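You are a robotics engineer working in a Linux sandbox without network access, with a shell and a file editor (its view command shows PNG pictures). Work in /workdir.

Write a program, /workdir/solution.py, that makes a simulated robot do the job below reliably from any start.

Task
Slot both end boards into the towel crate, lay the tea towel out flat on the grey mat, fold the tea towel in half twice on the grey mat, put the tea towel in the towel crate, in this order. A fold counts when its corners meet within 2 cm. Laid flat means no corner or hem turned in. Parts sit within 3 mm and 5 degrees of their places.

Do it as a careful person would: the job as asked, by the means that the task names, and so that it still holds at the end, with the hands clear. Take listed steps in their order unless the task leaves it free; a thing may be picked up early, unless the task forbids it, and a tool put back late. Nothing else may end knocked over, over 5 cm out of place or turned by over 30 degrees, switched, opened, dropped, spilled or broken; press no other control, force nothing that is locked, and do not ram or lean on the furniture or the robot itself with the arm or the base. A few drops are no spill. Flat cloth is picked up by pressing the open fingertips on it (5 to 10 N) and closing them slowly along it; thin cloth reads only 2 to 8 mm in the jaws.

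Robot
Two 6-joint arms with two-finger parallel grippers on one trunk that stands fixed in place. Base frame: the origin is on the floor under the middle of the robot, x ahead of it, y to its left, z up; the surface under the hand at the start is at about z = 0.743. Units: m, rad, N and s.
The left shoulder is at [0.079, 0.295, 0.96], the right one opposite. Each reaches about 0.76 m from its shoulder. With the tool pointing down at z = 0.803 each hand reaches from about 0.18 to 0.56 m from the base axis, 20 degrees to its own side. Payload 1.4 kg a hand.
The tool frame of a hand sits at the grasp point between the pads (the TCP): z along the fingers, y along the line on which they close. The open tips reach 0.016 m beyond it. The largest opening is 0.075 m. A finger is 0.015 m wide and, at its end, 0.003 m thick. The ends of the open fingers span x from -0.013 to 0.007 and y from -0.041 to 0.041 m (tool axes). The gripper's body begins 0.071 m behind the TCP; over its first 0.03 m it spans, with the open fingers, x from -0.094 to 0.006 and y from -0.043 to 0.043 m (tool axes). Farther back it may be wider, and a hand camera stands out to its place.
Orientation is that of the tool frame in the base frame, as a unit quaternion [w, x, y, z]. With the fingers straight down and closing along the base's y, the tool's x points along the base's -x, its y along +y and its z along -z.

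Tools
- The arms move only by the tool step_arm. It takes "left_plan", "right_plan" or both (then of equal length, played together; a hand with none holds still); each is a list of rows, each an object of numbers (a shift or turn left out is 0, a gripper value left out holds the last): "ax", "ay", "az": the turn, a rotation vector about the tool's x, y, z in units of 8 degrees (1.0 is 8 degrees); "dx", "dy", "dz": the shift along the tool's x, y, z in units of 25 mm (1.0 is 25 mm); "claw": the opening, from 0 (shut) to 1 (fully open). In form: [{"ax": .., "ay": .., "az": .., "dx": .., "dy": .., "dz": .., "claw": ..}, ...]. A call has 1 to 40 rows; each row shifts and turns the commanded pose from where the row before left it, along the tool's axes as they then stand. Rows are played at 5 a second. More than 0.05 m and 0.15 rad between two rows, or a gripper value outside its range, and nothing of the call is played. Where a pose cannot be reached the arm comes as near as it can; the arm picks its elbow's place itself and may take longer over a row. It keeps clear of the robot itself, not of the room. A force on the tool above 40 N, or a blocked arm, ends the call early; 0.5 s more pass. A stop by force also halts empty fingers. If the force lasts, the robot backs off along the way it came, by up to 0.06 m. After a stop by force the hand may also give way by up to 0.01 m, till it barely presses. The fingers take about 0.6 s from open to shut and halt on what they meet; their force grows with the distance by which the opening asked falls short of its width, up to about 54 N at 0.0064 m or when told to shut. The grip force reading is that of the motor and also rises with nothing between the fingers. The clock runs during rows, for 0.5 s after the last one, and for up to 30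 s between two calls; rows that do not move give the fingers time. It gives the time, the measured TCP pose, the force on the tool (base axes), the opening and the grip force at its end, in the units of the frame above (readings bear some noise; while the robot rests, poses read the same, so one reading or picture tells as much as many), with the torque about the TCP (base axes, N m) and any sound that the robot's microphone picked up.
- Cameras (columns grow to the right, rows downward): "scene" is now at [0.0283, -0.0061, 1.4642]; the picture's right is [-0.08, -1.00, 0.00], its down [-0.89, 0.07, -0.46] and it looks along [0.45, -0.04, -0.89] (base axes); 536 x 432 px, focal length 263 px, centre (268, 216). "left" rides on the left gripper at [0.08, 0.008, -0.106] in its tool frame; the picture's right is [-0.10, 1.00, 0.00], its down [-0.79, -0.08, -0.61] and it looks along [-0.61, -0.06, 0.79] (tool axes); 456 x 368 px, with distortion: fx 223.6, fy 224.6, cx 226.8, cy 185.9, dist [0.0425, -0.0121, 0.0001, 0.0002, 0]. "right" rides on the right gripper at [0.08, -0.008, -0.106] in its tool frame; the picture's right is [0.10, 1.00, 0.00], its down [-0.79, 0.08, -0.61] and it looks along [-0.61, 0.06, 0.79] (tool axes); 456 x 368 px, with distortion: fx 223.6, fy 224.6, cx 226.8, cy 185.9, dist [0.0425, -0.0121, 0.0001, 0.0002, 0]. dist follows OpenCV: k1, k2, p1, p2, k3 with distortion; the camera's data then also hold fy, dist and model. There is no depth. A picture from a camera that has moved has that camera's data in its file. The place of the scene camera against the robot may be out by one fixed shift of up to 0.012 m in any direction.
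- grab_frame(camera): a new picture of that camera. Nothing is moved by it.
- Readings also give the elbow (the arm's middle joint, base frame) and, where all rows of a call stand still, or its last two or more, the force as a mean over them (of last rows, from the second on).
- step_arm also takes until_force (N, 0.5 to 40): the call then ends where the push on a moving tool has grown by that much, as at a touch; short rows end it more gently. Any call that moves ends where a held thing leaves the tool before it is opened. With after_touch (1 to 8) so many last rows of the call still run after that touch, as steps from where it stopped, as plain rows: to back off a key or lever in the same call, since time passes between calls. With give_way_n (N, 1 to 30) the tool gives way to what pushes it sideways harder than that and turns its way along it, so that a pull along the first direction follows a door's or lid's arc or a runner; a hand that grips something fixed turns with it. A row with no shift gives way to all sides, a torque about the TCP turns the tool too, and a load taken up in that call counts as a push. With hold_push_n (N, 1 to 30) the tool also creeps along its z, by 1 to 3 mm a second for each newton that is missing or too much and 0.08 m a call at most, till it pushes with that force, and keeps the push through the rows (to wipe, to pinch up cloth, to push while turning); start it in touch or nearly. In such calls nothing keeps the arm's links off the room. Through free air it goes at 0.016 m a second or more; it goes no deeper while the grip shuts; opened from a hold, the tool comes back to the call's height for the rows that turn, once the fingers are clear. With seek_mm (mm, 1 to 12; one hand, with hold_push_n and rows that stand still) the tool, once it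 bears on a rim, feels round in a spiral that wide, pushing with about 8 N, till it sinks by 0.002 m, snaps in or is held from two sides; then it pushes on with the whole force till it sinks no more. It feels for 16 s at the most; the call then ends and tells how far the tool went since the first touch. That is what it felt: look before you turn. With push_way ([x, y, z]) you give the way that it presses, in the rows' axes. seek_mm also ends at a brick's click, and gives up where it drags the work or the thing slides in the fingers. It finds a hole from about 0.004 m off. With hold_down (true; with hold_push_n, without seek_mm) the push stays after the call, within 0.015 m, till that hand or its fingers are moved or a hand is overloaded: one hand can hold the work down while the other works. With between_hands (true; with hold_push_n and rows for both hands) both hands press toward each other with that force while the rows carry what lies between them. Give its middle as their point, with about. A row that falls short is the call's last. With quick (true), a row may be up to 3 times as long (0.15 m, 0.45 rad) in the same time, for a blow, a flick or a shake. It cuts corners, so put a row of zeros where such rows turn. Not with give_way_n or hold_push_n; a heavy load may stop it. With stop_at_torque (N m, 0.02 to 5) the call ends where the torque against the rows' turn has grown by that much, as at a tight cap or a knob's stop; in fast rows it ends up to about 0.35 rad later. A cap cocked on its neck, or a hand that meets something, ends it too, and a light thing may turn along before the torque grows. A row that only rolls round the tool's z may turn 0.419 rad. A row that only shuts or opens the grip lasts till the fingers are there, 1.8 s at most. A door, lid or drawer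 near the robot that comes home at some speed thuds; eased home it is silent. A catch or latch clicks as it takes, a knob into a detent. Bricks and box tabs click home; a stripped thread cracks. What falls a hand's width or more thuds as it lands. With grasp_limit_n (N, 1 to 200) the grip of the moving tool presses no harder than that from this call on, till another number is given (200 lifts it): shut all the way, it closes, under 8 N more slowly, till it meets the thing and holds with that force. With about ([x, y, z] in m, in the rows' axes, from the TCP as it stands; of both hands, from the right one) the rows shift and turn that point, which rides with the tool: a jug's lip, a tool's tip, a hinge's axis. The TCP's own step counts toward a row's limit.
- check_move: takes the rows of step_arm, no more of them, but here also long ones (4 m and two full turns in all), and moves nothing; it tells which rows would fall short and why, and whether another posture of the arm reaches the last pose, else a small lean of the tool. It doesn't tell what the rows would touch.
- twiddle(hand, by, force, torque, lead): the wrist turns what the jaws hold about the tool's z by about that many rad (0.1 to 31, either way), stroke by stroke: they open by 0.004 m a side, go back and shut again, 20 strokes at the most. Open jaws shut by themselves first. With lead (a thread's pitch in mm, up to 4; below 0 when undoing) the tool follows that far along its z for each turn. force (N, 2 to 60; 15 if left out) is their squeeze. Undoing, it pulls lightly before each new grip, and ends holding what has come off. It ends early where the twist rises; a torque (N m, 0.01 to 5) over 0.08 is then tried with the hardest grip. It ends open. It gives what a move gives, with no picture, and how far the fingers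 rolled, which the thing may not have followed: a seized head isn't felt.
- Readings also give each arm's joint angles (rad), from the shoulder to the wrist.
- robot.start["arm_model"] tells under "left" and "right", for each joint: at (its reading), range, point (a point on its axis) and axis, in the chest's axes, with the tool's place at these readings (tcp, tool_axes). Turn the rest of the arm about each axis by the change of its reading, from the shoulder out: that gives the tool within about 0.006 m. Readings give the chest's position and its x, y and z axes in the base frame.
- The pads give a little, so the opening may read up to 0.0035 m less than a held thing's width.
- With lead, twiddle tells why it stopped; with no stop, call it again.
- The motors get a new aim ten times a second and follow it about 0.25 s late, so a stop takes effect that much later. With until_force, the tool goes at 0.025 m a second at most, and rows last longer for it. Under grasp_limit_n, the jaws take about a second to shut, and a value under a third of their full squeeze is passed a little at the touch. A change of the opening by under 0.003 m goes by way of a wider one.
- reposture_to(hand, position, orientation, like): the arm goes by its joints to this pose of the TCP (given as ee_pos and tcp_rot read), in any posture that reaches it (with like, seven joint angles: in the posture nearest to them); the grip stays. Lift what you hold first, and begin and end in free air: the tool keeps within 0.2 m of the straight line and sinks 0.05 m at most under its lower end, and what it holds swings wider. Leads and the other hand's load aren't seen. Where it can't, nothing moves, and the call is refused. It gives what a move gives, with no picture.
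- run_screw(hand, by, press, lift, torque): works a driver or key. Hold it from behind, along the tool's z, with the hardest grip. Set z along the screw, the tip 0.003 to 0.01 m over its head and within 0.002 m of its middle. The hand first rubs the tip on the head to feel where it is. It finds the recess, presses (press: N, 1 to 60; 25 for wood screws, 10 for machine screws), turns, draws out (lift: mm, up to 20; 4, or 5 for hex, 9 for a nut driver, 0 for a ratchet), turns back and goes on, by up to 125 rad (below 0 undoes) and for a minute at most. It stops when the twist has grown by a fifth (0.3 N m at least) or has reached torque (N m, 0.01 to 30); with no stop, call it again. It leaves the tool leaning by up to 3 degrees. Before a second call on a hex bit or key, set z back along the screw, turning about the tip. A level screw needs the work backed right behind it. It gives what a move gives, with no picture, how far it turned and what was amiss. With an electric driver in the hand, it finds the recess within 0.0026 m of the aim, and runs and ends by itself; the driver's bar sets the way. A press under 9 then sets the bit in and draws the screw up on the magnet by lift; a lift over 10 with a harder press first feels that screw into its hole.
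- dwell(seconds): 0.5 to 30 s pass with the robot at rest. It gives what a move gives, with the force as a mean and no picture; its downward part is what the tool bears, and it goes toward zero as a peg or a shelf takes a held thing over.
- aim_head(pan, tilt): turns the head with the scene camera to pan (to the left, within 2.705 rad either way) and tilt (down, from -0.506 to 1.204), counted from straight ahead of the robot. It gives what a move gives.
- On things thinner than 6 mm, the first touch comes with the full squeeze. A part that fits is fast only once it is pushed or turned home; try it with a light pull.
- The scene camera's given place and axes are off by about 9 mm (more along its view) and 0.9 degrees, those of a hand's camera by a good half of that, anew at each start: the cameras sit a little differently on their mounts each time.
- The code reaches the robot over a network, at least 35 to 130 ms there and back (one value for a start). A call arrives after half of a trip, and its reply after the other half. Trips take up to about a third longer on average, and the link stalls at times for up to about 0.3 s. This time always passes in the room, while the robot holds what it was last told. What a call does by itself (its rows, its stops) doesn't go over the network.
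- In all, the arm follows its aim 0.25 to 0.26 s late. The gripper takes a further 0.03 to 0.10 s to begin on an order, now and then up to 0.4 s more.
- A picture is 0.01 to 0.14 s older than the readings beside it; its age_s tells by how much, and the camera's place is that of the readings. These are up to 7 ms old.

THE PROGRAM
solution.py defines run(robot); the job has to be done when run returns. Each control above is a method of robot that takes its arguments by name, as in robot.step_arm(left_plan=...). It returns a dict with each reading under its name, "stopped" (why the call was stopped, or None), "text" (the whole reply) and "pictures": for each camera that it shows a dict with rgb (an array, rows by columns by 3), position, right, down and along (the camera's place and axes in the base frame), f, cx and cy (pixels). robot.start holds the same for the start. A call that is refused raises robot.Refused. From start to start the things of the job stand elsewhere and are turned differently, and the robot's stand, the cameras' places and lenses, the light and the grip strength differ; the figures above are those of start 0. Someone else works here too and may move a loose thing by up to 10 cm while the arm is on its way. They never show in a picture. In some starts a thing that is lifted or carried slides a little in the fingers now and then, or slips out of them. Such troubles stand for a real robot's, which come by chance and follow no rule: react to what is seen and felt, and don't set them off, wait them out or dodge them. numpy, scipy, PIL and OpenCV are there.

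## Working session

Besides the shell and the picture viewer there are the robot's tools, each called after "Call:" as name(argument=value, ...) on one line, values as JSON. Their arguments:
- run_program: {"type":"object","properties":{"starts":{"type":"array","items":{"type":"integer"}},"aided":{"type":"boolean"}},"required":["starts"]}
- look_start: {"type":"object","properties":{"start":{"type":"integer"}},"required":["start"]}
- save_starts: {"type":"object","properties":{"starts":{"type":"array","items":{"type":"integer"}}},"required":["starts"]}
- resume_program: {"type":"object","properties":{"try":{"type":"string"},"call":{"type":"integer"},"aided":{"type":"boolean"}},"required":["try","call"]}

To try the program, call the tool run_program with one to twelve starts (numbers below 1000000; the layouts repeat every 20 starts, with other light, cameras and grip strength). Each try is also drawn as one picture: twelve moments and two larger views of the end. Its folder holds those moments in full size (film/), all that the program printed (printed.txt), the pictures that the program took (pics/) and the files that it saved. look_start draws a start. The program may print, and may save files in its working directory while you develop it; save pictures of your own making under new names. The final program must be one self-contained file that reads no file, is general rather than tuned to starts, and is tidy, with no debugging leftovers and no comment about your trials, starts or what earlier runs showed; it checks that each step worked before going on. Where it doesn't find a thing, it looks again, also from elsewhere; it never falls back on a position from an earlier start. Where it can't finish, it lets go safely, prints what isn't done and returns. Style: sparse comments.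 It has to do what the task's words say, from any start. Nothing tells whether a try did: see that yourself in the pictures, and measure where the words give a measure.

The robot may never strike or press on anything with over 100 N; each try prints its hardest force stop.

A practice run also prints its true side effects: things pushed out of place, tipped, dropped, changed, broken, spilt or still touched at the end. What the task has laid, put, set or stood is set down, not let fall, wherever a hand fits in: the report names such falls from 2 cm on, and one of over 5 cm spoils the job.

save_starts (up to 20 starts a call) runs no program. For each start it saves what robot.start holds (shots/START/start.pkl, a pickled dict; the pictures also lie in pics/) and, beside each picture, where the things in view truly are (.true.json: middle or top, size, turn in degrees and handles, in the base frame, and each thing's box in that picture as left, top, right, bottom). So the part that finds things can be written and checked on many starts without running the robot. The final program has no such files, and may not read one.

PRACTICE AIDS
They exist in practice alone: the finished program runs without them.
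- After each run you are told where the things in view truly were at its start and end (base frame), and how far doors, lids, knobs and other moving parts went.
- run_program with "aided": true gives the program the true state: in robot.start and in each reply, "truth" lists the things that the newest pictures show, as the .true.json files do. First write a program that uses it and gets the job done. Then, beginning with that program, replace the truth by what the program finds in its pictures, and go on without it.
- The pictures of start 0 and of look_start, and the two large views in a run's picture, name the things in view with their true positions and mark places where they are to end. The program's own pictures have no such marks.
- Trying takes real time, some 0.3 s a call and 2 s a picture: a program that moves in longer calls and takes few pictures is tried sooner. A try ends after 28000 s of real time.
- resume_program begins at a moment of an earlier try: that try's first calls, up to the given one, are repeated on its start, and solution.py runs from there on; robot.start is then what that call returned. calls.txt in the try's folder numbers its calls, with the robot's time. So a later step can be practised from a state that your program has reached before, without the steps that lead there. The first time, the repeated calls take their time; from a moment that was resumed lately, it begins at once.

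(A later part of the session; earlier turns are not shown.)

```bash
cd /workdir && wc -l src/*.py && cat src/a_core.py src/b_motion.py
```

```text
   264 src/a_core.py
   200 src/b_motion.py
   165 src/c_edges.py
   310 src/d_world.py
   300 src/e_boards.py
   100 src/e_outline.py
   359 src/f_cloth.py
   180 src/g_spread.py
    58 src/h_fold.py
    61 src/z_dev.py
  1997 total
"""Slots two end boards into a crate, then spreads, folds and stows a tea towel."""
import copy
import itertools
import re

import cv2
import numpy as np
from scipy import ndimage, optimize
from scipy.spatial.transform import Rotation

HANDS = ("left", "right")
SIDE = {"left": 1.0, "right": -1.0}
OTHER = {"left": "right", "right": "left"}
UP = np.array([0.0, 0.0, 1.0])
TIP = 0.016
PLATFORM = np.array([0.156, 0.83])


class Failed(Exception):
    """A step could not be done."""


# ---------------------------------------------------------------- geometry

def unit(v):
    v = np.asarray(v, float)
    return v / max(np.linalg.norm(v), 1e-12)


def norm(v):
    return float(np.linalg.norm(v))


def turn(vector):
    return cv2.Rodrigues(np.asarray(vector, float))[0]


def turn_vector(matrix):
    return Rotation.from_matrix(matrix).as_rotvec()


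def wrap(angle, period=2 * np.pi):
    return (angle + period / 2) % period - period / 2


def heading(v):
    return float(np.arctan2(v[1], v[0]))


def level(angle):
    return np.array([np.cos(angle), np.sin(angle), 0.0])


def at(xy, z):
    return np.array([xy[0], xy[1], z], float)


def pose(position, rotation=np.eye(3)):
    matrix = np.eye(4)
    matrix[:3, :3] = rotation
    matrix[:3, 3] = position
    return matrix


def inverse(frame):
    return pose(-frame[:3, :3].T @ frame[:3, 3], frame[:3, :3].T)


def apply(frame, points):
    return np.asarray(points, float) @ frame[:3, :3].T + frame[:3, 3]


def shifted(frame, by):
    return pose(frame[:3, 3] + by, frame[:3, :3])


def nudged(frame, by):
    """A frame shifted and turned about its own origin along the outer axes."""
    return pose(frame[:3, 3] + by[:3], turn(by[3:6]) @ frame[:3, :3])


def blend(a, b, share):
    spin = turn_vector(a[:3, :3].T @ b[:3, :3])
    return pose(a[:3, 3] + share * (b[:3, 3] - a[:3, 3]), a[:3, :3] @ turn(share * spin))


def gap(a, b):
    return norm(a[:3, 3] - b[:3, 3]), norm(turn_vector(a[:3, :3].T @ b[:3, :3]))


def downward(yaw=0.0, lean=0.0, toward=None):
    """Fingers down, the camera looking along yaw; the tips then swing by lean toward a heading."""
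    swing = np.cross(level(yaw if toward is None else toward), UP)
    return turn(lean * swing) @ turn(yaw * UP) @ np.diag([-1.0, 1.0, -1.0])


# ---------------------------------------------------------------- kinematics

class Arm:
    """Closed-form inverse kinematics: a swivel, three joints in one plane, a side swing and a roll."""

    def __init__(self, model, chest):
        self.used = [i for i, axis in enumerate(model["axis"]) if norm(axis) > 0.5]
        self.rest = np.array(model["at"])[self.used]
        self.range = np.array(model["range"])[self.used]
        self.points = points = apply(chest, np.array(model["point"])[self.used])
        self.axes = axes = np.array([chest[:3, :3] @ unit(model["axis"][i]) for i in self.used])
        self.tool = chest @ pose(model["tcp"], Rotation.from_matrix(np.array(model["tool_axes"]).T).as_matrix())
        self.base = points[0]
        wrist = points[5] + axes[5] * ((points[4] - points[5]) @ axes[5])
        self.wrist = apply(inverse(self.tool), wrist)
        out = level(heading(wrist - self.base))
        self.shoulder = np.array([(points[1] - self.base) @ out, points[1, 2]])
        self.links = [norm(points[2] - points[1]), norm(points[3] - points[2]), norm(wrist - points[3])]
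        across = np.cross(UP, out)
        swing = unit(np.cross(wrist - points[3], across))
        self.signs = np.sign([axes[0] @ UP, *(axes[1:4] @ across), axes[4] @ swing, axes[5] @ self.tool[:3, 2]])
        self.zero = self.rest - self.signs * self.angles(self.tool)

    def angles(self, tool):
        wrist = apply(tool, self.wrist)
        swivel = heading(wrist - self.base)
        out = level(swivel)
        across = np.array([-out[1], out[0], 0.0])
        pointing = tool[:3, 2]
        pitch = np.arctan2(pointing @ out, pointing[2])
        reach = np.array([(wrist - self.base) @ out, wrist[2]]) - self.shoulder
        reach -= self.links[2] * np.array([np.sin(pitch), np.cos(pitch)])
        upper, fore = self.links[:2]
        cosine = np.clip((reach @ reach - upper ** 2 - fore ** 2) / (2 * upper * fore), -0.999, 0.987)
        elbow = np.arccos(cosine)
        lift = np.arctan2(*reach) - np.arctan2(fore * np.sin(elbow), upper + fore * cosine)
        swing = UP * np.sin(pitch) - out * np.cos(pitch)
        roll = np.arctan2(tool[:3, 1] @ swing, -tool[:3, 0] @ swing)
        return np.array([swivel, lift, elbow, pitch - lift - elbow, np.arcsin(np.clip(pointing @ across, -1, 1)), roll])

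    def joints(self, tool):
        middle = self.range.mean(1)
        return middle + wrap(self.zero + self.signs * self.angles(tool) - middle)

    def room(self, tool):
        """How far (rad) a pose stays from the ends of the joints; below zero it is out of reach."""
        joints = self.joints(tool)
        return float(min((joints - self.range[:, 0]).min(), (self.range[:, 1] - joints).min(), (joints[2] - 0.41) / 1.7))

    def nearest(self, tool):
        """The pose itself, or one close to it that the joints allow."""
        return tool if self.room(tool) > 0.01 else self.forward(self.joints(tool).clip(self.range[:, 0] + 0.01, self.range[:, 1] - 0.01))

    def chain(self, joints):
        """The places and axes of the joints, and the pose of the tool."""
        frame, points, axes = np.eye(4), [], []
        for point, axis, angle in zip(self.points, self.axes, joints - self.rest):
            points.append(apply(frame, point))
            axes.append(frame[:3, :3] @ axis)
            spin = turn(axis * angle)
            frame = frame @ pose(point - spin @ point, spin)
        return np.array(points), np.array(axes), frame @ self.tool

    def forward(self, joints):
        return self.chain(joints)[2]

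    def balls(self, tool, width):
        """Balls (x, y, z, radius) that cover the hand and then the forearm."""
        joints = self.chain(self.joints(tool))[0]
        hand = np.array([(0, 0, 0, 0.014 + 0.4 * width), (-0.02, 0, -0.04, 0.033 + 0.4 * width), (-0.044, 0, -0.085, 0.055),
                         (-0.044, 0, -0.135, 0.048), (0.035, 0, -0.12, 0.025), (0.087, 0, -0.113, 0.03)])
        centres = np.vstack([apply(tool, hand[:, :3]), joints[4], np.linspace(joints[3], joints[2], 5)])
        return np.c_[centres, np.r_[hand[:, 3], np.full(6, 0.057)]]

    def off_trunk(self, tool, width):
        """How far the arm stays from the robot's mast, its platform and the arm's own column."""
        balls = self.balls(tool, width)
        mast = np.linalg.norm(np.maximum(np.abs(balls[:, :2]) - (0.145, 0.07), 0), axis=1) - np.minimum(balls[:, 3], 0.045)
        above = np.maximum(balls[:7, 2] - self.shoulder[1], 0)
        column = np.linalg.norm(np.c_[balls[:7, :2] - self.base[:2], above], axis=1) - balls[:7, 3] - 0.075
        fingers = apply(tool, [(x, side * (width / 2 + 0.027), TIP) for x in (-0.094, 0.007) for side in (-1, 1)])
        balls = np.vstack([balls[2:], np.c_[fingers, np.zeros(4)]])
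        beyond = balls[:, [0, 2]] - PLATFORM
        platform = np.linalg.norm(np.maximum(beyond, 0), axis=1) + np.minimum(beyond.max(1), 0) - balls[:, 3]
        return float(min(mast.min(), column.min(), platform.min()))

    def bearing(self, point):
        return heading(np.asarray(point)[:2] - self.base[:2])


def apart(balls, others):
    """The gap between two sets of balls; leading axes broadcast."""
    a, b = balls[..., :, None, :], others[..., None, :, :]
    return (np.linalg.norm(a[..., :3] - b[..., :3], axis=-1) - a[..., 3] - b[..., 3]).min((-1, -2))


class Drift:
    """A Kalman filter for how far a hand lies from its readings: tool, joint zeros, sag and arm base."""

    def __init__(self, arm, wrist=(0.0, 0.0)):
        self.arm = arm
        self.settled = False
        self.values = np.r_[-0.0007, 0, -0.0018, np.zeros(6), wrist, 0, np.radians([-1.2, -0.6, -1.9, -5.7]), 0.002, 0, -0.003, 0, -0.015, 0]
        spread = np.r_[0.0006, 0.0006, 0.0015, np.radians([0.4, 0.4, 0.4, 0.7, 0.7, 0.7, 2, 2, 2, 1, 1, 1, 1.5]),
                       0.014, 0.012, 0.003, 0.006, 0.006, 0.015]
        self.doubt = np.diag(spread ** 2)
        self.noise = np.diag(np.r_[np.full(3, 0.0007), np.full(3, 0.002)] ** 2)

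    def slopes(self, told):
        points, axes, _ = self.arm.chain(self.arm.joints(told))
        swings = np.c_[np.cross(axes, told[:3, 3] - points), axes].T
        levers = np.cross(axes, apply(told, (-0.044, 0, -0.1)) - points)[:, 2]
        base = np.eye(6)
        base[:3, 3:] = np.cross(np.eye(3), told[:3, 3] - self.arm.base).T
        return np.hstack([np.kron(np.eye(2), told[:3, :3]), swings, (swings * levers)[:, 1:5], base])

    def true(self, told):
        return nudged(told, self.slopes(told) @ self.values)

    def told(self, true):
        guess = nudged(true, -self.slopes(true) @ self.values)
        return nudged(true, -self.slopes(guess) @ self.values)

    def covariance(self, told):
        slopes = self.slopes(told)
        return slopes @ self.doubt @ slopes.T + self.noise

    def learn(self, told, change, left_over):
        """Takes in that the hand was found off by change, with that covariance left over."""
        before = self.covariance(told)
        gain = self.doubt @ self.slopes(told).T @ np.linalg.inv(before)
        self.values = self.values + gain @ change
        self.doubt = self.doubt - gain @ (before - left_over) @ gain.T


# ---------------------------------------------------------------- pictures

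class View:
    """A picture, freed of lens distortion, with the pose of its camera."""

    def __init__(self, picture):
        self.lens = np.array([[picture["f"], 0, picture["cx"] - 0.5],
                              [0, picture.get("fy", picture["f"]), picture["cy"] - 0.5], [0, 0, 1.0]])
        self.rgb = np.ascontiguousarray(picture["rgb"], np.uint8)
        if picture.get("dist") is not None:
            size = self.rgb.shape[1::-1]
            maps = cv2.initUndistortRectifyMap(self.lens, np.array(picture["dist"], float), None, self.lens, size, cv2.CV_32FC1)
            self.rgb = cv2.remap(self.rgb, *maps, cv2.INTER_CUBIC, borderMode=cv2.BORDER_REPLICATE)
        axes = np.array([picture["right"], picture["down"], picture["along"]]).T
        self.told = pose(picture["position"], Rotation.from_matrix(axes).as_matrix())
        self.pose = self.told
        self.smooth = cv2.GaussianBlur(self.rgb.astype(np.float32), (0, 0), 0.7)
        self.hidden = np.zeros(self.rgb.shape[:2], np.uint8)
        self.agreement = 0.0

    def project(self, points, camera=None):
        local = apply(inverse(self.pose if camera is None else camera), points)
        return (local / np.maximum(local[..., 2:], 1e-3)) @ self.lens[:2].T

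    def rays(self, pixels, camera=None):
        pixels = np.asarray(pixels, float)
        local = np.concatenate([pixels, np.ones_like(pixels[..., :1])], -1) @ np.linalg.inv(self.lens).T
        return local @ (self.pose if camera is None else camera)[:3, :3].T

    def on_level(self, pixels, z, camera=None):
        origin = (self.pose if camera is None else camera)[:3, 3]
        rays = self.rays(pixels, camera)
        return origin + rays * (z - origin[2]) / np.minimum(rays[..., 2:], -1e-3)


# ---------------------------------------------------------------- motion

OPENING = 0.075
EMPTY = 0.0008
CRUISE = 0.92
ROW_KEYS = ("dx", "dy", "dz", "ax", "ay", "az")
ROW_UNITS = np.repeat([0.025, np.radians(8)], 3)


class Halted(Failed):
    """A move ended before its last row."""


def row_between(a, b):
    step = inverse(a) @ b
    return dict(zip(ROW_KEYS, (np.r_[step[:3, 3], turn_vector(step[:3, :3])] / ROW_UNITS).round(5).tolist()))


def row_step(row):
    values = ROW_UNITS * [row.get(key, 0.0) for key in ROW_KEYS]
    return pose(values[:3], turn(values[3:]))


def subdivided(tracks, longest):
    """Puts in rows wherever a step of a hand shifts or turns farther than one row may."""
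    finer = {hand: track[:1] for hand, track in tracks.items()}
    for legs in zip(*(zip(track, track[1:]) for track in tracks.values())):
        count = int(max(max(gap(a[0], b[0]) / longest) for a, b in legs)) + 1
        for track, ((a, _), (b, width)) in zip(finer.values(), legs):
            track += [(blend(a, b, part / count), width) for part in range(1, count + 1)]
    return finer


def paced(paths, speed, spin):
    """Resamples the hands' paths together into one pose a row."""
    legs = max(map(len, paths.values())) - 1
    paths = {hand: path + path[-1:] * (legs + 1 - len(path)) for hand, path in paths.items()}
    seconds = [max(max(np.divide(gap(*path[leg:leg + 2]), (speed, spin))) for path in paths.values()) + 1e-6 for leg in range(legs)]
    clock = np.r_[0, np.cumsum(seconds)]
    places = np.interp(np.linspace(0, clock[-1], int(5 * clock[-1]) + 2)[1:], clock, np.arange(legs + 1)).clip(0, legs - 1e-9)
    return {hand: [blend(*path[int(place):int(place) + 2], place % 1) for place in places] for hand, path in paths.items()}


class Body:
    """The robot, moved through true poses in the base frame."""

    def __init__(self, robot):
        self.robot = robot
        self.state = robot.start
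        chest = pose(self.state["chest position"], np.array(self.state["chest axes"]).T)
        self.arms = {hand: Arm(robot.start["arm_model"][hand], chest) for hand in HANDS}
        self.drift = {hand: Drift(arm) for hand, arm in self.arms.items()}
        self.command = {hand: self.told(hand) for hand in HANDS}

    def told(self, hand):
        w, x, y, z = self.state[hand + "_tcp_rot"]
        return pose(self.state[hand + "_ee_pos"], Rotation.from_quat([x, y, z, w]).as_matrix())

    def tool(self, hand):
        return self.drift[hand].true(self.told(hand))

    def aim(self, hand):
        return self.drift[hand].true(self.command[hand])

    def width(self, hand):
        return self.state[hand + "_grip_width"]

    def grips(self, hand):
        return self.width(hand) > EMPTY and self.state[hand + "_grip_force"] > 8

    def force(self, hand):
        return np.array(self.state[hand + "_wrist_force"])

    def look(self, camera):
        return View(self.robot.grab_frame(camera=camera)["pictures"][camera])

    def play(self, rows, **options):
        """Plays rows of step_arm and returns why they ended early, if they did."""
        try:
            self.state = self.robot.step_arm(**{hand + "_plan": plan for hand, plan in rows.items()}, **options)
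        except self.robot.Refused as refusal:
            raise Failed(f"a move was refused: {refusal}") from refusal
        reason = self.state["stopped"] or next((f"{key}: {self.state[key]}" for key in self.state if "out of reach" in key), None)
        for hand, plan in rows.items():
            self.command[hand] = self.told(hand) if reason else np.linalg.multi_dot([self.command[hand], *map(row_step, plan)])
        return reason

    def jaws(self, widths, **options):
        self.play({hand: [{"claw": width / OPENING}, {}] for hand, width in widths.items()}, **options)

    def step(self, tracks, **options):
        """Plays one row for each pose and opening (None keeps it) of the hands' tracks."""
        tracks = {hand: [(self.arms[hand].nearest(self.drift[hand].told(tool)), width) for tool, width in track] for hand, track in tracks.items()}
        longest = np.array([0.048, 0.145]) * (3 if options.get("quick") else 1)
        while any(tracks.values()):
            tracks = subdivided({hand: [(self.command[hand], None), *track] for hand, track in tracks.items()}, longest)
            rows = {hand: [row_between(last, told) | ({} if width is None else {"claw": float(np.clip(width / OPENING, 0, 1))})
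                           for (last, _), (told, width) in zip(track, track[1:41])] for hand, track in tracks.items()}
            holding = [hand for hand in HANDS if self.grips(hand)]
            reason = self.play(rows, **options)
            if reason and ("left the tool" not in reason or any(self.width(hand) < EMPTY for hand in holding)):
                raise Halted(reason)
            played = int(re.search(r"\d+", f"{reason} 40")[0])
            tracks = {hand: track[1 + max(played, 1):] for hand, track in tracks.items()}

    def follow(self, paths, speed=0.2, spin=0.6, width=None, **options):
        """Leads the hands together through their lists of poses."""
        paths = paced({hand: [self.aim(hand), *path] for hand, path in paths.items()}, speed, spin)
        widths = width if isinstance(width, dict) else dict.fromkeys(paths, width)
        self.step({hand: [(tool, widths[hand]) for tool in path] for hand, path in paths.items()}, **options)

    def move(self, hand, *path, **options):
        self.follow({hand: path}, **options)

    def sink(self, hand, push):
        """How far below a surface the command must lie for the soft arm to push with that force."""
        return 0.003 + 0.0042 * push * norm((self.told(hand)[:3, 3] - self.arms[hand].base)[:2])

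    def astray(self, hand):
        """How far, sideways, the hand has come to rest from its command."""
        return at((self.told(hand) - self.command[hand])[:3, 3], 0.0)

    def room(self, hand, tool):
        return self.arms[hand].room(self.drift[hand].told(tool))

    def off_trunk(self, hand, tool, width=0.0):
        return self.arms[hand].off_trunk(self.drift[hand].told(tool), width)

    def in_reach(self, hand, goal, about=(0, 0, 0)):
        """The pose, leaned about a point of the tool as far as the arm's reach or the trunk demands."""
        arm, point = self.arms[hand], apply(goal, about)
        swing = np.cross(level(arm.bearing(point)), UP)
        found = []
        for lean in np.radians([*range(0, -27 * int(point[0] < 0.35), -3), *range(0, 110, 2)]):
            rotation = turn(lean * swing) @ goal[:3, :3]
            leaned = pose(point - rotation @ about, rotation)
            if arm.room(leaned) > 0 and self.room(hand, leaned) > 0.08:
                found.append((self.off_trunk(hand, leaned, self.width(hand)), leaned))
                if found[-1][0] > 0.01 or len(found) > 9:
                    break
        if not found:
            raise Failed(f"the {hand} hand cannot reach {point.round(2)}")
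        return max(found, key=lambda option: option[0])[1]

    def risen(self, hand, tool):
        return self.in_reach(hand, shifted(tool, UP * (CRUISE - tool[2, 3]))) if tool[2, 3] < CRUISE else tool

    def waiting(self, hand, swivel=0.0):
        angle = SIDE[hand] * swivel
        return pose(at(self.arms[hand].base + 0.29 * level(angle), 0.97), downward(angle))

    def route(self, hand, *stops):
        """Joint-wise from stop to stop, kept at the cruising height."""
        arm = self.arms[hand]
        joints = [arm.joints(stop) for stop in stops]
        between = [arm.forward(q) for a, b in zip(joints, joints[1:]) for q in np.linspace(a, b, 12 // (len(stops) - 1) + 1)[1:]]
        return [self.risen(hand, tool) if tool[2, 3] < CRUISE - 0.01 else tool for tool in between]

    def between_arms(self, paths):
        """The least gap between the arms along paths of equal length."""
        return float(apart(*(np.array([self.arms[hand].balls(tool, self.width(hand)) for tool in paths.get(hand, [self.tool(hand)])])
                             for hand in HANDS)).min())

    def clearance(self, paths):
        trunk = min(self.off_trunk(hand, tool, self.width(hand)) for hand, path in paths.items() for tool in path)
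        return min(trunk, self.between_arms(paths) - 0.008)

    def aloft(self, tools):
        """Poses at the cruising height over these, moved aside where the arms would meet there."""
        for aside in (0.0, 0.03, 0.06, 0.09):
            risen = {hand: self.risen(hand, shifted(tool, (0, SIDE[hand] * aside, 0))) for hand, tool in tools.items()}
            if self.between_arms({hand: [tool] for hand, tool in risen.items()}) > 0.04:
                break
        return risen

    def travel(self, goals, width=None, speed=0.22):
        """Up, across and down to the goals, by the first way that keeps the arms clear."""
        starts, ends = self.aloft({hand: self.aim(hand) for hand in goals}), self.aloft(goals)
        enough = min(0.015, self.clearance({hand: [starts[hand], ends[hand]] for hand in goals}) - 0.004)
        ways = []
        for detours, late in itertools.product(((), HANDS[:1], HANDS[1:], HANDS), (None, *HANDS)):
            paths = {}
            for hand in goals:
                route = self.route(hand, starts[hand], *[self.waiting(hand)] * (hand in detours), ends[hand])
                paths[hand] = [starts[hand]] * 8 + route if hand == late else [starts[hand]] + route + route[-1:] * 7
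            ways.append((self.clearance(paths), paths))
            if ways[-1][0] > enough:
                break
        room, paths = max(ways, key=lambda way: way[0])
        if room < enough - 0.02:
            raise Failed("the arms have no clear way")
        self.follow({hand: path + [goals[hand]] for hand, path in paths.items()}, speed=speed, spin=0.68, width=width)

    def park(self, hands=HANDS):
        goals = {hand: self.waiting(hand, 1.1) for hand in hands}
        goals = {hand: goal for hand, goal in goals.items() if gap(self.tool(hand), goal)[0] > 0.06}
        if goals:
            self.travel(goals)
```

```bash
cd /workdir && cat src/c_edges.py src/d_world.py
```

```text
# ---------------------------------------------------------------- edge fitting

COLOURS = {"table": (140, 176, 212), "mat": (88, 95, 101), "wood": (226, 188, 124),
           "board": (225, 228, 228), "room": (150, 145, 135)}
SIDE_SHADE = {"wood": (0.66, 0.56, 0.42), "board": (0.72, 0.72, 0.72), "mat": (0.9, 0.9, 0.9), "table": (0.9, 0.9, 0.9)}


class Box:
    """A block of some material; it belongs to a part, in whose frame it is given."""

    def __init__(self, part, material, centre, size, fine=False):
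        self.part, self.material, self.fine = part, material, fine
        self.centre, self.half = np.array(centre, float), np.array(size, float) / 2

    def edges(self):
        for axis in range(3):
            for u, v in ((-1, -1), (-1, 1), (1, -1), (1, 1)):
                a, b = np.roll([-1, u, v], axis), np.roll([1, u, v], axis)
                if self.half[2] > 0.003 or min(a[2], b[2]) > 0:
                    yield self.centre + a * self.half, self.centre + b * self.half


def first_hit(boxes, frames, origin, rays):
    """Depth and expected log colour of what each ray meets first."""
    depth = np.full(len(rays), np.inf)
    colour = np.tile(np.log(COLOURS["room"]), (len(rays), 1))
    for box in boxes:
        frame = frames[box.part]
        start = apply(inverse(frame), origin) - box.centre
        way = rays @ frame[:3, :3]
        way[np.abs(way) < 1e-9] = 1e-9
        near = (-np.sign(way) * box.half - start) / way
        far = (np.sign(way) * box.half - start) / way
        entry = near.max(1)
        hit = (entry < far.min(1)) & (entry > 0) & (entry < depth)
        depth[hit] = entry[hit]
        sideways = np.abs(frame[2, :3])[near[hit].argmax(1)] < 0.7
        colour[hit] = np.log(COLOURS[box.material]) + sideways[:, None] * np.log(SIDE_SHADE[box.material])
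    return depth, colour


def sample(image, pixels, border=cv2.BORDER_REPLICATE, outside=0):
    pixels = np.asarray(pixels, np.float32)
    flat = pixels.reshape(len(pixels), -1, 2)
    values = cv2.remap(image, flat, None, cv2.INTER_LINEAR, borderMode=border, borderValue=outside)
    return values.reshape(pixels.shape[:-1] + image.shape[2:])


class Matches:
    """Points on the edges of modelled parts, each with the line in the picture on which it was seen."""

    def __init__(self, view, boxes, frames, reach, parts=None, camera=None):
        self.view = view
        camera = view.pose if camera is None else camera
        self.part, self.point = np.zeros(0, str), np.zeros((0, 3))
        self.pixel = self.normal = np.zeros((0, 2))
        self.expected = self.part
        found = [edge for box in boxes if (parts is None or box.part in parts) and (reach < 5 or not box.fine)
                 for a, b in box.edges() for edge in self.spread(box.part, a, b, frames[box.part], camera)]
        if not found:
            return
        part, point, pixel, normal, depth = map(np.concatenate, zip(*found))
        sides = np.concatenate([pixel, pixel + 1.2 * normal, pixel - 1.2 * normal])
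        met, colour = first_hit(boxes, frames, camera[:3, 3], view.rays(sides, camera))
        _, ahead, behind = np.split(colour, 3)
        change = ahead - behind
        keep = (met[:len(pixel)] > depth - 0.001) & (np.linalg.norm(change, axis=1) > 0.3)
        keep &= sample(view.hidden, pixel, cv2.BORDER_CONSTANT, 1) == 0
        if not keep.any():
            return
        part, point, pixel, normal, change = (v[keep] for v in (part, point, pixel, normal, change))
        offset, good = self.search(pixel, normal, change, reach)
        self.expected = part
        self.part, self.point, self.normal = part[good], point[good], normal[good]
        self.pixel = (pixel + offset[:, None] * normal)[good]

    def spread(self, part, a, b, frame, camera):
        share = np.linspace(0, 1, 25)
        local = apply(inverse(camera) @ frame, a + share[:, None] * (b - a))
        front = local[:, 2] > 0.04
        if front.sum() < 2:
            return
        pixels = self.view.project(local[front], np.eye(4))
        run = np.linalg.norm(pixels - pixels[0], axis=1)
        if run[-1] < 5:
            return
        points = a + np.interp(np.linspace(2.5, run[-1] - 2.5, int(run[-1] / 4)), run, share[front])[:, None] * (b - a)
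        local = apply(inverse(camera) @ frame, points)
        along = (pixels[-1] - pixels[0]) / run[-1]
        pixels = self.view.project(local, np.eye(4))
        inside = ((pixels > 4) & (pixels < np.array(self.view.rgb.shape[1::-1]) - 5)).all(1)
        count = int(inside.sum())
        if count:
            yield np.full(count, part), points[inside], pixels[inside], np.tile([-along[1], along[0]], (count, 1)), local[inside, 2]

    def search(self, pixel, normal, change, reach):
        steps = np.arange(-reach - 1.5, reach + 1.6, 0.5)
        line = pixel[:, None] + steps[None, :, None] * normal[:, None]
        along = (normal[:, ::-1] * [1, -1])[:, None]
        profile = sum(sample(self.view.smooth, line + k * along) for k in (-1.3, 0, 1.3)) / 3
        covered = ndimage.maximum_filter1d(sample(self.view.hidden, line, cv2.BORDER_CONSTANT, 1), 7, axis=1)[:, 3:-3]
        logs = np.log(profile + 4)
        jump = stress_hue(logs[:, 6:] - logs[:, :-6])
        wanted = stress_hue(change)
        size = np.linalg.norm(wanted, axis=1)[:, None]
        agreeing = np.einsum("nsc,nc->ns", jump, wanted) / size
        astray = np.sqrt(np.maximum((jump ** 2).sum(2) - agreeing ** 2, 0))
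        score = np.minimum((agreeing - 0.6 * astray) / size, 0.8)
        slope = np.linalg.norm(profile[:, 2:] - profile[:, :-2], axis=2)
        left, middle, right = slope[:, 1:-3], slope[:, 2:-2], slope[:, 3:-1]
        score[(middle < left) | (middle <= right) | (covered > 0)] = 0
        best = (score * (1 - 0.4 * np.abs(steps[3:-3]) / reach)).argmax(1)
        pick = np.arange(len(best)), best
        fraction = 0.5 * (right[pick] - left[pick]) / np.maximum(2 * middle[pick] - left[pick] - right[pick], 1e-6)
        return steps[3:-3][best] + 0.5 * np.clip(fraction, -1, 1), score[pick] > 0.15

    def misfit(self, frames, camera):
        world = np.zeros_like(self.point)
        for part in np.unique(self.part):
            mine = self.part == part
            world[mine] = apply(frames[part], self.point[mine])
        return ((self.view.project(world, camera) - self.pixel) * self.normal).sum(1)


def stress_hue(logs):
    return logs - 0.55 * logs.mean(-1, keepdims=True)


def robust_fit(misfit, values, scale, rounds=4):
    """Gauss-Newton with Cauchy weights for values that are a priori standard normal; also gives their covariance."""
    errors, identity = misfit(values), np.eye(len(values))
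    slopes = np.array([(misfit(values + 0.01 * step) - errors) / 0.01 for step in identity]).T
    for _ in range(rounds):
        weighted = slopes.T * (0.25 / (scale ** 2 + errors ** 2))
        doubt = np.linalg.inv(weighted @ slopes + identity)
        values = values - doubt @ (weighted @ errors + values)
        errors = misfit(values)
    return values, doubt


def align(view, boxes, arrange, count, parts, reaches):
    """Fits count values; arrange turns them into the frames of the parts and the pose of the camera."""
    values = np.zeros(count)
    for reach in reaches:
        frames, camera = arrange(values)
        matches = Matches(view, boxes, frames, reach, parts, camera)
        values, doubt = robust_fit(lambda v: matches.misfit(*arrange(v)), values, reach / 5)
    return values, doubt, matches


class Fit:
    """Fitted frames and camera, with how well the picture bears them out."""

    def __init__(self, frames, camera, change, doubt, matches):
        self.frames, self.camera, self.change, self.doubt = frames, camera, change, doubt
        self.expected = matches.expected
        self.fitting = matches.part[np.abs(matches.misfit(frames, camera)) < 1.2]

    def count(self, part=None):
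        return len(self.fitting) if part is None else int((self.fitting == part).sum())

    def share(self, part=None):
        return self.count(part) / max(len(self.expected) if part is None else (self.expected == part).sum(), 1)


# ---------------------------------------------------------------- the things of the job

TABLE_Z, MAT_Z = 0.74, 0.743
MAT = 0.49
TABLE = np.array([1.2, 0.7])
CRATE = np.array([0.358, 0.252, 0.06])
PLANK = 0.008
SLOT_X = 0.165
BOARD = np.array([0.234, 0.008, 0.066])
BOARDS = ("first board", "second board")
REST = np.array([0.14, 0.08, 0.02])
TOWEL = np.array([0.438, 0.308])
BALL = np.array([unit(way) for way in itertools.product((-1, 0, 1), repeat=3)])


def furniture():
    boxes = [Box("table", "table", (0, 0, -0.001), (*TABLE, 0.002)),
             Box("mat", "mat", (0, 0, 0.0015), (MAT, MAT, 0.003)),
             Box("crate", "wood", (0, 0, PLANK / 2), (*CRATE[:2], PLANK)),
             Box("rest", "wood", (0, 0, REST[2] / 2), REST),
             *(Box(part, "board", (0, 0, 0), BOARD) for part in BOARDS)]
    for side in (-1, 1):
        boxes.append(Box("crate", "wood", (0, side * (CRATE[1] - PLANK) / 2, CRATE[2] / 2), (CRATE[0], PLANK, CRATE[2])))
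        for x in (-SLOT_X - 0.0088, -SLOT_X + 0.0088, SLOT_X - 0.0088, SLOT_X + 0.0088):
            centre = (x, side * (CRATE[1] / 2 - 1.5 * PLANK), (CRATE[2] + PLANK) / 2)
            boxes.append(Box("crate", "wood", centre, (0.0075, PLANK, CRATE[2] - PLANK), fine=True))
    return boxes


def finger_ends(width):
    return np.array([[0.007, side * (width / 2 + 0.0015), 0.0135] for side in (-1, 1)])


def hand_outline(width):
    """Points along the outer edges of the fingers, the gripper's body and the camera, in the tool frame."""
    tip, half = (0, 0.003, TIP), np.array([0, width / 2, 0])
    lines = [np.linspace(half + tip + np.array([x, 0, 0]), half + root, 12)
             for x, root in ((0.007, (0, 0.032, -0.056)), (-0.008, (-0.08, 0.012, -0.056)), (0, (-0.04, 0.03, -0.056)))]
    lines += [np.linspace((-0.094, 0, -0.071), (-0.094, 0.045, -0.071), 5), np.linspace((0.1, 0.022, -0.09), (0.115, 0.022, -0.115), 4)]
    points = np.vstack([*lines, np.linspace((0, 0, TIP), half + tip, 6)])
    return np.vstack([points, points * (1, -1, 1)])


def gripper_mask(view, mount, width):
    """Where the hand's own fingers and body show in its camera."""
    mask = np.zeros(view.rgb.shape[:2], np.uint8)
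    shapes = [[(x, y, z) for x, z in ((-0.004, -0.055), (-0.07, -0.055), (-0.02, -0.14)) for y in (-0.07, 0.07)]]
    for side in (-1, 1):
        outline = [(0.006, 0, TIP), (0.006, 0.004, TIP), (-0.013, 0, TIP), (-0.001, 0.019, -0.02), (-0.004, 0.032, -0.056),
                   (-0.004, 0, -0.056), (-0.08, 0, -0.056)]
        shapes.append([(x, side * (width / 2 + y), z) for x, y, z in outline])
    for shape in shapes:
        cv2.fillConvexPoly(mask, cv2.convexHull(np.int32(view.project(np.array(shape), mount).round())), 1)
    return cv2.dilate(mask, np.ones((3, 3)))


def find_fingertips(views, mount, width):
    """Pixels of both fingertips: the fingers are what stays dark in all pictures of a hand's camera."""
    brightest = np.max([view.smooth.max(2) for view in views], axis=0)
    tips = []
    for column, row in np.int32(views[0].project(finger_ends(width), mount)):
        window = brightest[row - 40:row + 60, column - 45:column + 45]
        finger, ground = np.percentile(window[-20:], 15), np.percentile(window[15:50], 25)
        fine = cv2.resize(window, None, fx=4, fy=4, interpolation=cv2.INTER_LINEAR)
        labels, count = ndimage.label(fine < (finger + ground) / 2)
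        if count == 0 or ground < finger + 25:
            return None
        rows, columns = np.nonzero(labels == np.bincount(labels[-80:].ravel(), minlength=2)[1:].argmax() + 1)
        end = rows < rows.min() + 12
        tips.append((np.array([columns[end].mean(), rows.min()]) + 0.5) / 4 - 0.5 + (column - 45, row - 40))
    return np.array(tips)


def largest(mask):
    labels, count = ndimage.label(mask)
    return labels == np.bincount(labels.ravel())[1:].argmax() + 1 if count else np.zeros(mask.shape, bool)


def disc(radius):
    return cv2.getStructuringElement(cv2.MORPH_ELLIPSE, (2 * int(radius) + 1,) * 2)


def morph(mask, operation, radius):
    return cv2.morphologyEx(mask.astype(np.uint8), operation, disc(radius)) > 0


def hull(mask):
    return cv2.fillConvexPoly(np.zeros(mask.shape, np.uint8), cv2.convexHull(cv2.findNonZero(mask.astype(np.uint8))), 1) > 0


def wooden(rgb):
    return (rgb[..., 1] > 1.25 * rgb[..., 2]) & (rgb[..., 0] > 50)


def reddish(rgb):
    return (rgb[..., 0] > 1.17 * rgb[..., 1] + 5) & (rgb[..., 1] < 1.17 * rgb[..., 2])


class Chart:
    """A picture redrawn as seen from straight above; rows run along x and columns along y."""

    def __init__(self, view, z, centre, size, step):
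        self.z, self.step = z, step
        self.origin = np.asarray(centre)[:2] - np.asarray(size) / 2
        cells = np.stack(np.indices(np.int32(np.broadcast_to(size, 2) / step)), -1)
        self.points = self.point(cells)
        self.pixels = view.project(self.points).clip(-9, 9999)
        self.rgb = sample(view.smooth, self.pixels)
        self.seen = sample(view.hidden, self.pixels, cv2.BORDER_CONSTANT, 1) == 0

    def point(self, cells):
        xy = self.origin + self.step * np.asarray(cells, float)
        return np.concatenate([xy, np.full_like(xy[..., :1], self.z)], -1)

    def cell(self, points):
        return (np.asarray(points)[..., :2] - self.origin) / self.step

    def frame(self, mask, area, spread=1.8):
        """The frame of the rectangle round a region of about that area, its x along the longer side."""
        if not 1 / spread < mask.sum() * self.step ** 2 / area < spread:
            return None
        corners = cv2.boxPoints(cv2.minAreaRect(np.float32(self.points[mask][:, :2])))
        side = max(np.diff(corners[:3], axis=0), key=norm)
        return pose(at(corners.mean(0), TABLE_Z), turn(UP * wrap(heading(side), np.pi)))


class World:
    """Where the things are, and pictures whose cameras have been placed against them."""

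    SLIDING = np.array([1, 1, 0, 0, 0, 4.0])

    def __init__(self, body):
        self.body = body
        self.boxes = furniture()
        self.frames = {}
        self.head = np.eye(4)
        self.mount = {}

    def refine(self, view, loose, reaches, sway=np.zeros((6, 6)), fixed=(), mount=np.eye(4)):
        """Fits loose parts (with the spread of each freedom) and the camera (with the root of its covariance)."""
        carrier = view.pose @ inverse(mount)

        def arrange(values):
            frames = dict(self.frames)
            for part, by in zip(loose, values[6:].reshape(-1, 6)):
                by = by * loose[part]
                frames[part] = frames[part] @ pose(by[:3], turn(by[3:]))
            return frames, nudged(carrier, sway @ values[:6]) @ mount

        boxes = [box for box in self.boxes if box.part in self.frames]
        values, doubt, matches = align(view, boxes, arrange, 6 + 6 * len(loose), (*loose, *fixed), reaches)
        return Fit(*arrange(values), sway @ values[:6], sway @ doubt[:6, :6] @ sway.T, matches)

    def survey(self):
        """Finds the table, the mat and the crate, and sets the scene camera right against them."""
        self.body.park()
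        for pan, tilt in ((0.0, 1.1), (-0.2, 1.0), (0.2, 1.0), (0.0, 1.2)):
            self.body.state = self.body.robot.aim_head(pan=pan, tilt=tilt)
            if self.find_furniture(self.body.look("scene")):
                return
        raise Failed("the mat and the crate are not to be seen")

    def find_furniture(self, view):
        rgb = Chart(view, TABLE_Z, (0.55, 0), (0.9, 1.6), 0.004).rgb + 4
        blueness = np.log(rgb[..., 2] / rgb[..., 0])
        blue = largest(morph((blueness > np.percentile(blueness, 90) - 0.14) & (rgb[..., 2] > 100), cv2.MORPH_OPEN, 1))
        if not blue.any():
            return False
        view.smooth *= np.float32(COLOURS["table"] / np.median(rgb[blue] - 4, axis=0))
        chart = Chart(view, TABLE_Z, (0.55, 0), (0.9, 1.6), 0.004)
        table = hull(blue)
        dark = largest(morph(table & (chart.rgb.max(2) < 135) & ~wooden(chart.rgb), cv2.MORPH_OPEN, 2))
        found = {"table": chart.frame(table, TABLE.prod()), "mat": chart.frame(dark, MAT ** 2)}
        if any(frame is None for frame in found.values()):
            return False
        self.frames.update(found)
        if not self.find_wood(view):
            return False
        loose = dict.fromkeys(("table", "mat", "crate"), 0.03 * self.SLIDING)
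        fit = self.refine(view, loose, (14, 7, 3, 2), np.diag([0.008] * 3 + [0.012] * 3))
        self.frames, self.head = fit.frames, inverse(view.told) @ fit.camera
        return min(fit.share("mat"), fit.share("crate")) > 0.4

    def find_wood(self, view):
        """Roughly places the crate and the board rest: the two wooden things on the table."""
        high, low = (Chart(view, TABLE_Z + z, (0.55, 0), (0.9, 1.6), 0.004) for z in (0.035, 0.012))
        on_table = self.within("table", low.points, TABLE / 2 + 0.008)
        crate = high.frame(largest(morph(wooden(high.rgb) & on_table, cv2.MORPH_OPEN, 4)), CRATE[:2].prod())
        if crate is None:
            return False
        self.frames["crate"] = crate
        rest = wooden(low.rgb) & self.within("table", low.points, TABLE / 2 - 0.015) & ~self.within("crate", low.points, CRATE[:2] / 2 + 0.07)
        rest = largest(morph(morph(rest, cv2.MORPH_OPEN, 1), cv2.MORPH_CLOSE, 6))
        rest = low.frame(rest, 0.7 * REST[:2].prod(), spread=2.5)
        if rest is not None:
            self.frames["rest"] = rest
        return True

    def find_crate(self, view):
        if self.find_wood(view):
            fit = self.refine(view, {"crate": 0.03 * self.SLIDING}, (10, 5, 3, 2))
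            self.frames = fit.frames
            if fit.share("crate") > 0.3:
                return
        raise Failed("the crate is not to be seen")

    def cover_arms(self, view, hands):
        for hand in hands:
            for *centre, radius in self.body.arms[hand].balls(self.body.tool(hand), self.body.width(hand)):
                ring = centre + 1.1 * radius * BALL
                if apply(inverse(view.pose), ring)[:, 2].min() > 0.01:
                    cv2.fillConvexPoly(view.hidden, cv2.convexHull(np.int32(view.project(ring).clip(-3000, 3000))), 1)

    def off_things(self, tool, width):
        """How far a hand stays from the walls of the crate and from the boards."""
        points = apply(tool, hand_outline(width))
        gaps = []
        for box in self.boxes:
            if box.part in self.frames and box.half[2] > 0.005 and not box.fine:
                beyond = np.abs(apply(inverse(self.frames[box.part]), points) - box.centre) - box.half
                gaps.append((np.linalg.norm(np.maximum(beyond, 0), axis=1) + np.minimum(beyond.max(1), 0)).min())
        return min(gaps)

    def within(self, part, points, half):
        return (np.abs(apply(inverse(self.frames[part]), points)[..., :2]) < half).all(-1)

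    def balance(self, view):
        """Takes the colour cast out of a picture by the mat and the table in it."""
        pixels = np.stack(np.meshgrid(*(np.arange(2, n, 6) for n in view.rgb.shape[1::-1])), -1).reshape(-1, 2)
        pixels = pixels[view.hidden[pixels[:, 1], pixels[:, 0]] == 0]
        points = view.on_level(pixels, TABLE_Z)
        expected = np.where(self.within("mat", points, MAT / 2)[:, None], COLOURS["mat"], COLOURS["table"])
        gains = np.log(expected / (view.smooth[pixels[:, 1], pixels[:, 0]] + 1))[self.within("table", points, TABLE / 2)]
        gain = np.zeros(3)
        for radius in (0.4, 0.2, 0.12):
            near = np.abs(gains - gain).max(1, initial=0) < radius
            if near.sum() > 30:
                gain = np.median(gains[near], axis=0)
        view.smooth *= np.float32(np.exp(gain))

    def overview(self):
        view = self.body.look("scene")
        view.pose = view.told @ self.head
        self.cover_arms(view, HANDS)
        self.balance(view)
        return view

    def peek(self, hand):
        return self.place(hand, self.body.look(hand), self.body.told(hand), self.body.width(hand), [OTHER[hand]])

    def place(self, hand, view, told, width, others=()):
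        """Finds where a hand's camera was from the furniture it shows, and lets the arm learn from that."""
        drift, mount = self.body.drift[hand], self.mount[hand]
        view.pose = drift.true(told) @ mount
        view.hidden = gripper_mask(view, mount, width)
        self.cover_arms(view, others)
        self.balance(view)
        uncovered = view.hidden
        view.hidden = uncovered | morph(reddish(view.smooth), cv2.MORPH_DILATE, 14)
        fit = self.refine(view, {"crate": 0.002 * self.SLIDING}, (22, 11, 5, 3, 2)[2 * drift.settled:],
                          np.linalg.cholesky(drift.covariance(told)), ("mat", "table"), mount)
        view.hidden = uncovered
        view.agreement = fit.share()
        if fit.count() > 50 and fit.share() > 0.45:
            drift.learn(told, fit.change, fit.doubt)
            view.pose = fit.camera
        return view

    def calibrate(self):
        """Shows each hand's camera the mat from several postures."""
        body, shots = self.body, {hand: [] for hand in HANDS}
        stances = [(0.33, 0.30, 0.97, -0.2, 0.0), (0.50, 0.27, 0.92, -1.3, 0.2), (0.42, 0.17, 0.92, 0.8, 0.0),
                   (0.36, 0.19, 0.92, -1.6, 0.1), (0.50, 0.17, 0.92, -0.2, 0.3), (0.48, 0.44, 0.92, 0.0, 0.0), (0.36, 0.44, 0.92, 0.2, 0.0)]
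        for number, (x, y, z, yaw, lean) in enumerate(stances):
            body.travel({hand: body.in_reach(hand, pose((x, SIDE[hand] * y, z), downward(SIDE[hand] * yaw, lean, -0.6 * SIDE[hand])))
                         for hand in HANDS}, width=OPENING)
            for hand in HANDS:
                shots[hand].append((body.look(hand), body.told(hand), body.width(hand)))
            if number >= 5 and all([self.find_mount(hand, shots[hand]) for hand in HANDS]):
                break
        for hand in HANDS:
            self.find_drift(hand, shots[hand])

    def find_drift(self, hand, shots):
        """Fits the pictures in turn, from other guesses for the wrist's error till they agree well."""
        body, trials = self.body, []
        for number, wrist in enumerate(itertools.product((0.0, 0.06, -0.06), repeat=2)):
            body.drift[hand] = Drift(body.arms[hand], wrist)
            first = (number + 1) % len(shots)
            trials.append((np.mean([self.place(hand, *shot).agreement for shot in shots[first:] + shots[:first]]), body.drift[hand]))
            if trials[-1][0] > 0.72:
                break
        note('drift', hand, [round(float(t[0]), 2) for t in trials])
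        body.drift[hand] = max(trials, key=lambda trial: trial[0])[1]
        body.drift[hand].settled = True

    def find_mount(self, hand, shots):
        view, told, width = shots[0]
        mount = self.mount[hand] = inverse(told) @ view.told
        tips = find_fingertips([shot[0] for shot in shots], mount, width)
        if tips is None:
            return False
        spread = np.repeat([0.005, 0.008], 3)
        fit = optimize.least_squares(
            lambda v: np.r_[(view.project(finger_ends(width), nudged(mount, v * spread)) - tips).ravel() / 0.3, v], np.zeros(6))
        if fit.cost < 20:
            self.mount[hand] = nudged(mount, fit.x * spread)
        return fit.cost < 20
```

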